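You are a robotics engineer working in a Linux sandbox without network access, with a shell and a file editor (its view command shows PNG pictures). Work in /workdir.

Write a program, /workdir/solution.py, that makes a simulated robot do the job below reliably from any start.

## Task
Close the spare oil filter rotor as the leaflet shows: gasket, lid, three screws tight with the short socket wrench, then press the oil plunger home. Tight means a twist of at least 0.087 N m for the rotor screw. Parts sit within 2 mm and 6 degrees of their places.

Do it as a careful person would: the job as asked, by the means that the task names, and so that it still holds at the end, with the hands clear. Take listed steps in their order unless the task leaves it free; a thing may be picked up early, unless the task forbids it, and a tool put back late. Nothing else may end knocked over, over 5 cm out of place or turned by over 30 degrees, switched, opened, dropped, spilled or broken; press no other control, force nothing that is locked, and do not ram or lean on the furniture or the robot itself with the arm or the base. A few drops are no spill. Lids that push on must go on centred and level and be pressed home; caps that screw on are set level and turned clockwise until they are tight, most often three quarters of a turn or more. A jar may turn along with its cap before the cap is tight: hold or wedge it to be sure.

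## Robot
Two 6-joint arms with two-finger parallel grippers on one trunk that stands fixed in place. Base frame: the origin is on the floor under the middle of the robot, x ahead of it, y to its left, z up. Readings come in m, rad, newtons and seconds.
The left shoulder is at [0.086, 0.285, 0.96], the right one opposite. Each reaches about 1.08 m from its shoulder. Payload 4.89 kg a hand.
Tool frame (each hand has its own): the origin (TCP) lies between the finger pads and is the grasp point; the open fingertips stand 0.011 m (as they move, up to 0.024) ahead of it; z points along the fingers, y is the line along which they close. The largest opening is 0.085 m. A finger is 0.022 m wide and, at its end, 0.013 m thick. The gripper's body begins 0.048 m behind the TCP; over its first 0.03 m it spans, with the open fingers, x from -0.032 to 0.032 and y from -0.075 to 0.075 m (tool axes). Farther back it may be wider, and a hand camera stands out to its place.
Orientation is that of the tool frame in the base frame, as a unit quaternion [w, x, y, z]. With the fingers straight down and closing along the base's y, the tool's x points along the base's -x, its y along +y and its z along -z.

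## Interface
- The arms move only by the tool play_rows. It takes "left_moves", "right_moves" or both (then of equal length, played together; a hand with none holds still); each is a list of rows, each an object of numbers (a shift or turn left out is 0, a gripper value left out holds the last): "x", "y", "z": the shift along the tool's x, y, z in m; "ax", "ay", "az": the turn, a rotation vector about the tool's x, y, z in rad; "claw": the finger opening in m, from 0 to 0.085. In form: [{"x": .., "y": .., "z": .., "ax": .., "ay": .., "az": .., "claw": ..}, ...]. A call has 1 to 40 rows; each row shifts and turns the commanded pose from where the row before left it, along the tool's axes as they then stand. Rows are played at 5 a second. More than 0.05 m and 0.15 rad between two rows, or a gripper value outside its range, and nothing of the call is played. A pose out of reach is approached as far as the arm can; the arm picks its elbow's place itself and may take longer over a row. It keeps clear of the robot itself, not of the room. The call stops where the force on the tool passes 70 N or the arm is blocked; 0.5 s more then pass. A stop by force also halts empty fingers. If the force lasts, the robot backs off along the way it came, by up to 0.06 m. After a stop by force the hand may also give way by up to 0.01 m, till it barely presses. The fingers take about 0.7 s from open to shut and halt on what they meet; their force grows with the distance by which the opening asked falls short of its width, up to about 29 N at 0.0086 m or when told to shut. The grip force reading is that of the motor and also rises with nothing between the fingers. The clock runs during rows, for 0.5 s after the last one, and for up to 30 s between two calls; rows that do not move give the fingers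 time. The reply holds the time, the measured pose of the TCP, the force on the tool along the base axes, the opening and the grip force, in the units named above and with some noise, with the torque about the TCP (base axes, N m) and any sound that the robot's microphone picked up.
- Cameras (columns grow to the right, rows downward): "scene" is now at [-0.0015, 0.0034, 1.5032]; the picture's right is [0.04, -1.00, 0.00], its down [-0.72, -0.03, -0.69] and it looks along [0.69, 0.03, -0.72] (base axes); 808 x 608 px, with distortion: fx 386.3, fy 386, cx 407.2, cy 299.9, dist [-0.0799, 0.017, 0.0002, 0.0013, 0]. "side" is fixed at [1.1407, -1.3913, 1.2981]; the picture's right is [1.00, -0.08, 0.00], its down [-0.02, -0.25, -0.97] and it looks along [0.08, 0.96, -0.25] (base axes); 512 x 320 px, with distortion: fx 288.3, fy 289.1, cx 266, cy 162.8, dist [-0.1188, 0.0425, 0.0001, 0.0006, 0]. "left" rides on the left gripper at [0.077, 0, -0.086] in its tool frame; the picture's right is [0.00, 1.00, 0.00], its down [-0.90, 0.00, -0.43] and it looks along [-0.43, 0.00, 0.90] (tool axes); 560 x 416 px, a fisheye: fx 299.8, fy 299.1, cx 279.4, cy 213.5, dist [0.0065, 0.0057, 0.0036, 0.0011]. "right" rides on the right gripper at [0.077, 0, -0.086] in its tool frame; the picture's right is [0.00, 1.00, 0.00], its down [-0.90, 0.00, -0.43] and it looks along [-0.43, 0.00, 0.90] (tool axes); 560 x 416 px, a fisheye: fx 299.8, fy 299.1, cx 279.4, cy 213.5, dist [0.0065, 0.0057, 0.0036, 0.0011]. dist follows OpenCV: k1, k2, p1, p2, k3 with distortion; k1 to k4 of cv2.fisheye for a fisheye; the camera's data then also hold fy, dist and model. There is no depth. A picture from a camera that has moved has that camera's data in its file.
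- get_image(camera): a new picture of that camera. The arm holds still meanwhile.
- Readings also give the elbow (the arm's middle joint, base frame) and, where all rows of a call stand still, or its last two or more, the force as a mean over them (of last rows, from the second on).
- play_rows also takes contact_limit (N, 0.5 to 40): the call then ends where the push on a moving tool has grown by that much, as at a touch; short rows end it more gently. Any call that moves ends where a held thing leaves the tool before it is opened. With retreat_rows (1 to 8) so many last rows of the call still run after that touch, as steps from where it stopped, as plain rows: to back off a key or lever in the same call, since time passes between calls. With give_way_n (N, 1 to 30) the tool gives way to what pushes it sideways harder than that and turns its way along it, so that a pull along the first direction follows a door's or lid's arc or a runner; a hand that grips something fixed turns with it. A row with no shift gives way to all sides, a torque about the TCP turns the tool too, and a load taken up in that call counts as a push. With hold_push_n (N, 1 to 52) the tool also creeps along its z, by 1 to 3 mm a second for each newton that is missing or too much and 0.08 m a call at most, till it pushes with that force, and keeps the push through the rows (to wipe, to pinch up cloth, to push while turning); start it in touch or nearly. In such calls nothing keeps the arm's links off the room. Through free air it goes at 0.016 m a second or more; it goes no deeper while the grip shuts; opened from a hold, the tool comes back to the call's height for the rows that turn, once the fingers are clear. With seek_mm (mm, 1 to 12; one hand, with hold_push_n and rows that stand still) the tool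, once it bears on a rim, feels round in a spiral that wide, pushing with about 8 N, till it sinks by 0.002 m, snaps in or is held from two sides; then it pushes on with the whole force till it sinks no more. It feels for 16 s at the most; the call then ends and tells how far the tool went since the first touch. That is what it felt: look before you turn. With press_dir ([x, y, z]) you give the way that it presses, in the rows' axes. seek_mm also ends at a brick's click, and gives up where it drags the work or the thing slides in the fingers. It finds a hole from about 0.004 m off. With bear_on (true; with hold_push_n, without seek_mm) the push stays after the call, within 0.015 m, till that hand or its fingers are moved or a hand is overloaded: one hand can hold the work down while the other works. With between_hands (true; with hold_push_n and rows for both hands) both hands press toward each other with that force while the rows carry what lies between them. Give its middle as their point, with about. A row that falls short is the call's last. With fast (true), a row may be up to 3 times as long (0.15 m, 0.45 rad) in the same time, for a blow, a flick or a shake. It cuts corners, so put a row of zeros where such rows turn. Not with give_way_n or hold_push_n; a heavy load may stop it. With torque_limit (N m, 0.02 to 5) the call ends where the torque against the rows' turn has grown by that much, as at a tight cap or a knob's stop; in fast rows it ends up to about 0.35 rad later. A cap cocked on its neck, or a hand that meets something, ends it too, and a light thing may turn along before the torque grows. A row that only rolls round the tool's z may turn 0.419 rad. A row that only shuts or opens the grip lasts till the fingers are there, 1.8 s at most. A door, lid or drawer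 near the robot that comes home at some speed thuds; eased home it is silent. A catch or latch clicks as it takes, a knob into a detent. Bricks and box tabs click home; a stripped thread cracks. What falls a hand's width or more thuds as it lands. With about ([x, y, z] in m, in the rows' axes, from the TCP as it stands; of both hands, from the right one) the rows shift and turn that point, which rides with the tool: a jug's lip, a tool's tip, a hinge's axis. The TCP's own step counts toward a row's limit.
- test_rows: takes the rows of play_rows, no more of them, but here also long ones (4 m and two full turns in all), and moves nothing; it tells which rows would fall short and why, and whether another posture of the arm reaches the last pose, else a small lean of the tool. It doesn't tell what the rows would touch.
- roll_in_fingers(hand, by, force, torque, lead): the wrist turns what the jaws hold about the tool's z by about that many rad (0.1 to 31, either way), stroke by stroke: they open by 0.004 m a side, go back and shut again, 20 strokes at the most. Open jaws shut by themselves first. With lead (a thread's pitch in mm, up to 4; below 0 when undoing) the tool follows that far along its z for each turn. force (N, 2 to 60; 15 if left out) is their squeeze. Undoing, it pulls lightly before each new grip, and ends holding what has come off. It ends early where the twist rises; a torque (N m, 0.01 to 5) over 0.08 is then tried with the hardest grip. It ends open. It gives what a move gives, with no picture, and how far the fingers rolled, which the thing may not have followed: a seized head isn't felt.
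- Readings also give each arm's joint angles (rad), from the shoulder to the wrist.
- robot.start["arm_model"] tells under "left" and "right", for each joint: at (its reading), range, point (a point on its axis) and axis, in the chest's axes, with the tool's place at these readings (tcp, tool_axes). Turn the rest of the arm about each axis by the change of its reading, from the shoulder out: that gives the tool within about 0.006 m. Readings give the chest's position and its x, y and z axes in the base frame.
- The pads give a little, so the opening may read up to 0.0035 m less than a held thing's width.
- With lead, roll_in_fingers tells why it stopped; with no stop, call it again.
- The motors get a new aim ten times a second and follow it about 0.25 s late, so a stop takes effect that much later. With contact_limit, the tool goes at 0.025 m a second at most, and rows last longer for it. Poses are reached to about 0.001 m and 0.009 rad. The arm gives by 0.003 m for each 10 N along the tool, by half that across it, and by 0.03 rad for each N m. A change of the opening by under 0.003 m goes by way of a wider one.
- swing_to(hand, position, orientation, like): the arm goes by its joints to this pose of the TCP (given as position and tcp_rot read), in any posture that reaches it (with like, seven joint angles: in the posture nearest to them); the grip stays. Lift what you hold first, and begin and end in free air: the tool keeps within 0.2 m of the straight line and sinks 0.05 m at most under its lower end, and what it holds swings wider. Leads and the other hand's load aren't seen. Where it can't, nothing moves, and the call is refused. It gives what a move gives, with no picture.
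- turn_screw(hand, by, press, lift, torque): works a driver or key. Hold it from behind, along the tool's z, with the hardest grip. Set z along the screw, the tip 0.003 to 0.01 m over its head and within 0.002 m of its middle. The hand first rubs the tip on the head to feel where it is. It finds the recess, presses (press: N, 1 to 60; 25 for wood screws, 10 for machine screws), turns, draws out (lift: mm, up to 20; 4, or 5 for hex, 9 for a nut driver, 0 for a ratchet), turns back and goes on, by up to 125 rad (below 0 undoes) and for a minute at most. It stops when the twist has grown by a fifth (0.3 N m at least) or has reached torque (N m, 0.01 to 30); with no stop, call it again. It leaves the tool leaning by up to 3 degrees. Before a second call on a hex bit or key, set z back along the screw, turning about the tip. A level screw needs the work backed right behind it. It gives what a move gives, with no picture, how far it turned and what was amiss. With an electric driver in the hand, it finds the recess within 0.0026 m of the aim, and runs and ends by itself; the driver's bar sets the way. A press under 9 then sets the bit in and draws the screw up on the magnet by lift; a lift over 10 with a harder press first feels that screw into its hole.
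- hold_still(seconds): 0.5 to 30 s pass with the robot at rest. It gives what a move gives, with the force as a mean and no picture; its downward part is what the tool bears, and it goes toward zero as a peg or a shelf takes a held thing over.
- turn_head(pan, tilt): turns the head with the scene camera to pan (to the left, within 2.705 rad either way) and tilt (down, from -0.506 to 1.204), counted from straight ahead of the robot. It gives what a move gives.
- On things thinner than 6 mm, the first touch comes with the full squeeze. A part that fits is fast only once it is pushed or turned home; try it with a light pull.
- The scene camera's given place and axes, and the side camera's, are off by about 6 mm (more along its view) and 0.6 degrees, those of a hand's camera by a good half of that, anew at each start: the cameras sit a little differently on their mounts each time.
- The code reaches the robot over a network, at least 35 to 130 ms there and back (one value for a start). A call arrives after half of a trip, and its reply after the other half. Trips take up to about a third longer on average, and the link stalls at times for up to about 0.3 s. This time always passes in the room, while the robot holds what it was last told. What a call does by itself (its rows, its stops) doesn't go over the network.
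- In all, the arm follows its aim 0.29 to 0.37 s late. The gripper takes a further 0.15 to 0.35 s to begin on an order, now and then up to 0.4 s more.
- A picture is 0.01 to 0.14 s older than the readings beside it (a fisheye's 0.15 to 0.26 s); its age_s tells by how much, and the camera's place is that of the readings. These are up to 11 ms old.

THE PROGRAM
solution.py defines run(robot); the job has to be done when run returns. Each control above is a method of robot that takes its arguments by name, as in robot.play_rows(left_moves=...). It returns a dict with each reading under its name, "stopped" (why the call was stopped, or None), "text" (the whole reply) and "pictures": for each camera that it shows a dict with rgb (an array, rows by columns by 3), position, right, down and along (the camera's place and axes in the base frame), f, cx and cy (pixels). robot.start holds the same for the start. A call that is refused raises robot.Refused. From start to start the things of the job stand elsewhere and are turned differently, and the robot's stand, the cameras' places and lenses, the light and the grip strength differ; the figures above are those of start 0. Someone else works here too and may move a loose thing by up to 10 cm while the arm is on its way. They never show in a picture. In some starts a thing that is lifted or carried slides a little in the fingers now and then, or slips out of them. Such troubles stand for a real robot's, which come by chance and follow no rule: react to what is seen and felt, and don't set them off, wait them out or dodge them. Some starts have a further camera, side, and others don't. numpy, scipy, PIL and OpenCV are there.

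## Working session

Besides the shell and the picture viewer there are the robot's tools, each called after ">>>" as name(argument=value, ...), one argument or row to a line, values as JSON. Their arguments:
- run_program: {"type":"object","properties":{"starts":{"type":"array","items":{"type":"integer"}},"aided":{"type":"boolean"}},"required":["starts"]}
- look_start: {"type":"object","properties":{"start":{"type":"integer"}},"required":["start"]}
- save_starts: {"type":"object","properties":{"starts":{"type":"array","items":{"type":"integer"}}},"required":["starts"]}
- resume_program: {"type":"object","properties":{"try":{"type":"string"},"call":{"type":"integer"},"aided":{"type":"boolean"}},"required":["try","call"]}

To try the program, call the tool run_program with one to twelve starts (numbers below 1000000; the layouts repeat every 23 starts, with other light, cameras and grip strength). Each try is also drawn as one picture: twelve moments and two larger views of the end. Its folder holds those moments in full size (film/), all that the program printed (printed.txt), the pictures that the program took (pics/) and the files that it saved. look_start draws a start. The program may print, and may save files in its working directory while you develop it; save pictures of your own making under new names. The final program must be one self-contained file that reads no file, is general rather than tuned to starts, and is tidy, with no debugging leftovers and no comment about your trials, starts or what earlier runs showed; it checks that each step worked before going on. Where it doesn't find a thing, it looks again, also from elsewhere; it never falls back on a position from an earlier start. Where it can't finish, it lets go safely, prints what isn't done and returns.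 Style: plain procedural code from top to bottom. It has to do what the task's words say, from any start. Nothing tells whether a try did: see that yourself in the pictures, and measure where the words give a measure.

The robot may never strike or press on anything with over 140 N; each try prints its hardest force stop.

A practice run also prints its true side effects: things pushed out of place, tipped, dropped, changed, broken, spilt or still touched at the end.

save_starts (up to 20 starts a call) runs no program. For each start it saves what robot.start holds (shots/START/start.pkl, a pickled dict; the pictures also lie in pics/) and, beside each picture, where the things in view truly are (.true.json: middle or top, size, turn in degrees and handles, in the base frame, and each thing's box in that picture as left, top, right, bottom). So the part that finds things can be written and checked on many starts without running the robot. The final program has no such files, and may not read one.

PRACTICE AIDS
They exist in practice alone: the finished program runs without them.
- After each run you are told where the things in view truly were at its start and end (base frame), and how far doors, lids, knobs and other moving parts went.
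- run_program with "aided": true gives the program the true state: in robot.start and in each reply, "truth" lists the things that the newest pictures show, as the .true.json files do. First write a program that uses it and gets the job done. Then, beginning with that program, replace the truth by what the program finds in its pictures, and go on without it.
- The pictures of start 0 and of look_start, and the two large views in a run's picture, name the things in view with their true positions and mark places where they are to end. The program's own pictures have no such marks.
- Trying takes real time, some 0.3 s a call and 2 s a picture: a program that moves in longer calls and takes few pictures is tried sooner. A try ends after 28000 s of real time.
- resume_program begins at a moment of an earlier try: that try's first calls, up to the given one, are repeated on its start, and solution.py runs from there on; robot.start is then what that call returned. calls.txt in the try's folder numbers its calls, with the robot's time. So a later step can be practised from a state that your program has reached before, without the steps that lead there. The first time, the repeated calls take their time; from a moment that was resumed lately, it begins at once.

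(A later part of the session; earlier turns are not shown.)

View /workdir/runs/050_start126/film.png

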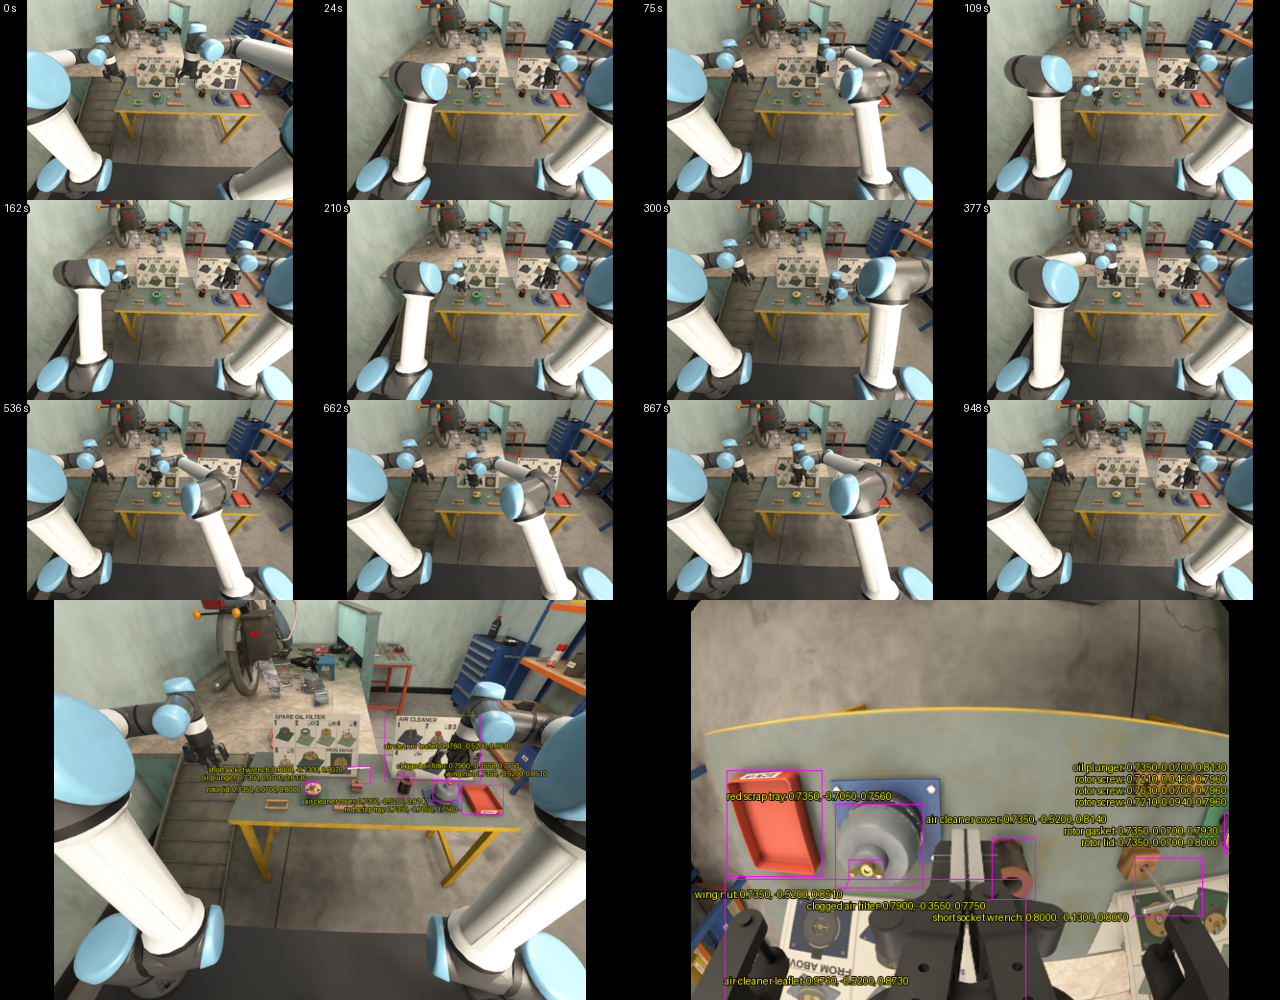

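>>> run_program(
  starts=[127,128,129,130,131,132],
)

```text
start 127: the program ran to its end; ended at 824 s after 386 calls; force stops 0; side effects: none; picture: runs/051_start127/film.png
truly, at the start (base frame, m): rotor gasket middle [0.725, 0.23, 0.753], turned -65.0 degrees; rotor lid middle [0.841, 0.279, 0.752], turned -152.0 degrees; rotor screw middle [0.764, -0.111, 0.748], turned -30.0 degrees; rotor screw middle [0.847, -0.02, 0.748], turned 158.0 degrees; rotor screw middle [0.673, 0.118, 0.748], turned -49.0 degrees; oil plunger middle [0.887, 0.01, 0.751], turned 5.0 degrees; short socket wrench middle [0.85, -0.13, 0.807], turned 0.0 degrees; clogged air filter middle [0.84, -0.355, 0.775], turned -90.0 degrees
truly, at the end (base frame, m): rotor gasket middle [0.784, 0.07, 0.793], turned 149.0 degrees; rotor lid middle [0.785, 0.07, 0.8], turned 151.0 degrees; rotor screw middle [0.771, 0.046, 0.796], turned -21.0 degrees; rotor screw middle [0.771, 0.094, 0.796], turned 74.0 degrees; rotor screw middle [0.813, 0.07, 0.796], turned -108.0 degrees; oil plunger middle [0.785, 0.07, 0.813], turned 5.0 degrees; wing nut middle [0.785, -0.52, 0.851], turned -90.0 degrees; air cleaner cover middle [0.785, -0.52, 0.814], turned -90.0 degrees; clogged air filter middle [0.84, -0.355, 0.775], turned -90.0 degrees; short socket wrench middle [0.851, -0.13, 0.807], turned 9.0 degrees; red scrap tray middle [0.785, -0.705, 0.756], turned -90.0 degrees; air cleaner leaflet middle [1.026, -0.52, 0.873], turned -90.0 degrees
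The rotor is closed.

start 128: the program ran to its end; ended at 842 s after 405 calls; force stops 0; side effects: none; picture: runs/051_start128/film.png
truly, at the start (base frame, m): rotor gasket middle [0.725, 0.23, 0.753], turned -65.0 degrees; rotor lid middle [0.851, 0.192, 0.752], turned 154.0 degrees; rotor screw middle [0.691, 0.032, 0.748], turned 106.0 degrees; rotor screw middle [0.678, 0.119, 0.748], turned 97.0 degrees; oil plunger middle [0.809, -0.074, 0.751], turned 134.0 degrees; short socket wrench middle [0.85, -0.13, 0.807], turned 0.0 degrees; clogged air filter middle [0.84, -0.355, 0.775], turned -90.0 degrees
truly, at the end (base frame, m): rotor gasket middle [0.785, 0.07, 0.793], turned 30.0 degrees; rotor lid middle [0.785, 0.071, 0.8], turned 150.0 degrees; rotor screw middle [0.771, 0.046, 0.796], turned -8.0 degrees; rotor screw middle [0.771, 0.094, 0.796], turned 56.0 degrees; rotor screw middle [0.813, 0.07, 0.796], turned 70.0 degrees; oil plunger middle [0.785, 0.071, 0.813], turned 150.0 degrees; wing nut middle [0.785, -0.52, 0.851], turned -90.0 degrees; air cleaner cover middle [0.785, -0.52, 0.814], turned -90.0 degrees; clogged air filter middle [0.84, -0.355, 0.775], turned -90.0 degrees; short socket wrench middle [0.85, -0.13, 0.807], turned 7.0 degrees; red scrap tray middle [0.785, -0.705, 0.756], turned -90.0 degrees; air cleaner leaflet middle [1.026, -0.52, 0.873], turned -90.0 degrees
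Snag: stopped in row 1 (left hand): the held thing left the tool; the commanded pose is now the measured one
The rotor is closed.

start 129: the program ran to its end; ended at 852 s after 385 calls; force stops 0; side effects: none; picture: runs/051_start129/film.png
truly, at the start (base frame, m): rotor gasket middle [0.675, 0.23, 0.753], turned -65.0 degrees; rotor lid middle [0.782, 0.309, 0.752], turned 170.0 degrees; rotor screw middle [0.671, 0.153, 0.748], turned 115.0 degrees; rotor screw middle [0.642, -0.009, 0.748], turned -10.0 degrees; rotor screw middle [0.719, -0.13, 0.748], turned -137.0 degrees; oil plunger middle [0.703, 0.022, 0.759], turned 132.0 degrees; short socket wrench middle [0.8, -0.13, 0.807], turned 0.0 degrees; clogged air filter middle [0.79, -0.355, 0.775], turned -90.0 degrees
truly, at the end (base frame, m): rotor gasket middle [0.735, 0.07, 0.793], turned 29.0 degrees; rotor lid middle [0.735, 0.07, 0.8], turned 149.0 degrees; rotor screw middle [0.721, 0.094, 0.796], turned 87.0 degrees; rotor screw middle [0.763, 0.07, 0.796], turned -10.0 degrees; rotor screw middle [0.721, 0.046, 0.796], turned 176.0 degrees; oil plunger middle [0.735, 0.07, 0.813], turned 103.0 degrees; wing nut middle [0.735, -0.52, 0.851], turned -90.0 degrees; air cleaner cover middle [0.735, -0.52, 0.814], turned -90.0 degrees; clogged air filter middle [0.79, -0.355, 0.775], turned -90.0 degrees; short socket wrench middle [0.8, -0.129, 0.807], turned 5.0 degrees; red scrap tray middle [0.735, -0.705, 0.756], turned -90.0 degrees; air cleaner leaflet middle [0.976, -0.52, 0.873], turned -90.0 degrees
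The rotor is closed.

start 130: the program ran to its end; ended at 881 s after 408 calls; force stops 0; side effects: none; picture: runs/051_start130/film.png
truly, at the start (base frame, m): rotor gasket middle [0.675, 0.08, 0.753], turned -65.0 degrees; rotor lid middle [0.872, 0.12, 0.752], turned -151.0 degrees; rotor screw middle [0.714, -0.241, 0.748], turned -7.0 degrees; rotor screw middle [0.717, -0.201, 0.748], turned 92.0 degrees; rotor screw middle [0.655, -0.146, 0.748], turned -146.0 degrees; oil plunger middle [0.643, -0.383, 0.751], turned -159.0 degrees; short socket wrench middle [0.8, -0.28, 0.807], turned 0.0 degrees; clogged air filter middle [0.79, -0.505, 0.775], turned -90.0 degrees; wing nut middle [0.735, -0.67, 0.851], turned -90.0 degrees; air cleaner cover middle [0.735, -0.67, 0.814], turned -90.0 degrees
truly, at the end (base frame, m): rotor gasket middle [0.735, -0.08, 0.793], turned 29.0 degrees; rotor lid middle [0.735, -0.08, 0.8], turned -90.0 degrees; rotor screw middle [0.763, -0.08, 0.796], turned -38.0 degrees; rotor screw middle [0.721, -0.056, 0.796], turned 40.0 degrees; rotor screw middle [0.721, -0.104, 0.796], turned 153.0 degrees; oil plunger middle [0.735, -0.08, 0.813], turned -130.0 degrees; short socket wrench middle [0.8, -0.28, 0.807], turned 7.0 degrees; clogged air filter middle [0.79, -0.505, 0.775], turned -90.0 degrees; wing nut middle [0.735, -0.67, 0.851], turned -90.0 degrees; air cleaner cover middle [0.735, -0.67, 0.814], turned -90.0 degrees; oil filter leaflet middle [0.944, -0.171, 0.873], turned -88.0 degrees
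The rotor is closed.

start 131: the program ran to its end; ended at 883 s after 396 calls; force stops 0; side effects: none; picture: runs/051_start131/film.png
truly, at the start (base frame, m): rotor gasket middle [0.725, 0.28, 0.753], turned -65.0 degrees; rotor lid middle [0.832, 0.26, 0.752], turned -173.0 degrees; rotor screw middle [0.739, -0.144, 0.748], turned 92.0 degrees; oil plunger middle [0.847, 0.178, 0.751], turned 48.0 degrees; wing nut middle [0.785, -0.47, 0.851], turned -90.0 degrees; air cleaner cover middle [0.785, -0.47, 0.814], turned -90.0 degrees; short socket wrench middle [0.85, -0.08, 0.807], turned 0.0 degrees; clogged air filter middle [0.84, -0.305, 0.775], turned -90.0 degrees
truly, at the end (base frame, m): rotor gasket middle [0.785, 0.121, 0.793], turned 150.0 degrees; rotor lid middle [0.785, 0.12, 0.8], turned 149.0 degrees; rotor screw middle [0.771, 0.144, 0.796], turned -153.0 degrees; rotor screw middle [0.813, 0.12, 0.796], turned -106.0 degrees; rotor screw middle [0.771, 0.096, 0.796], turned 157.0 degrees; oil plunger middle [0.785, 0.12, 0.813], turned 3.0 degrees; wing nut middle [0.785, -0.47, 0.851], turned -90.0 degrees; air cleaner cover middle [0.785, -0.47, 0.814], turned -90.0 degrees; clogged air filter middle [0.84, -0.305, 0.775], turned -90.0 degrees; red scrap tray middle [0.785, -0.655, 0.756], turned -90.0 degrees; air cleaner leaflet middle [1.026, -0.47, 0.873], turned -90.0 degrees; short socket wrench middle [0.85, -0.08, 0.807], turned 7.0 degrees
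Snag: stopped in row 6 (left hand): the held thing left the tool; the commanded pose is now the measured one
The rotor is closed.

start 132: the program ran to its end; ended at 886 s after 416 calls; force stops 0; side effects: none; picture: runs/051_start132/film.png
truly, at the start (base frame, m): rotor gasket middle [0.675, 0.13, 0.753], turned -65.0 degrees; rotor lid middle [0.635, 0.011, 0.752], turned 126.0 degrees; rotor screw middle [0.721, -0.243, 0.748], turned 24.0 degrees; oil plunger middle [0.651, -0.076, 0.751], turned -85.0 degrees; short socket wrench middle [0.8, -0.23, 0.807], turned 0.0 degrees; clogged air filter middle [0.79, -0.455, 0.775], turned -90.0 degrees; wing nut middle [0.735, -0.62, 0.851], turned -90.0 degrees; air cleaner cover middle [0.735, -0.62, 0.814], turned -90.0 degrees
truly, at the end (base frame, m): rotor gasket middle [0.735, -0.029, 0.793], turned 30.0 degrees; rotor lid middle [0.735, -0.029, 0.8], turned 150.0 degrees; rotor screw middle [0.721, -0.054, 0.796], turned 64.0 degrees; rotor screw middle [0.721, -0.006, 0.796], turned -51.0 degrees; rotor screw middle [0.763, -0.03, 0.796], turned -101.0 degrees; oil plunger middle [0.735, -0.029, 0.813], turned -86.0 degrees; wing nut middle [0.735, -0.62, 0.851], turned -90.0 degrees; clogged air filter middle [0.79, -0.455, 0.775], turned -90.0 degrees; air cleaner cover middle [0.735, -0.62, 0.814], turned -90.0 degrees; short socket wrench middle [0.8, -0.231, 0.807], turned 6.0 degrees; air cleaner leaflet middle [0.976, -0.62, 0.873], turned -90.0 degrees
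Snag: the wrench was not seen standing in its block
The rotor is closed.
```

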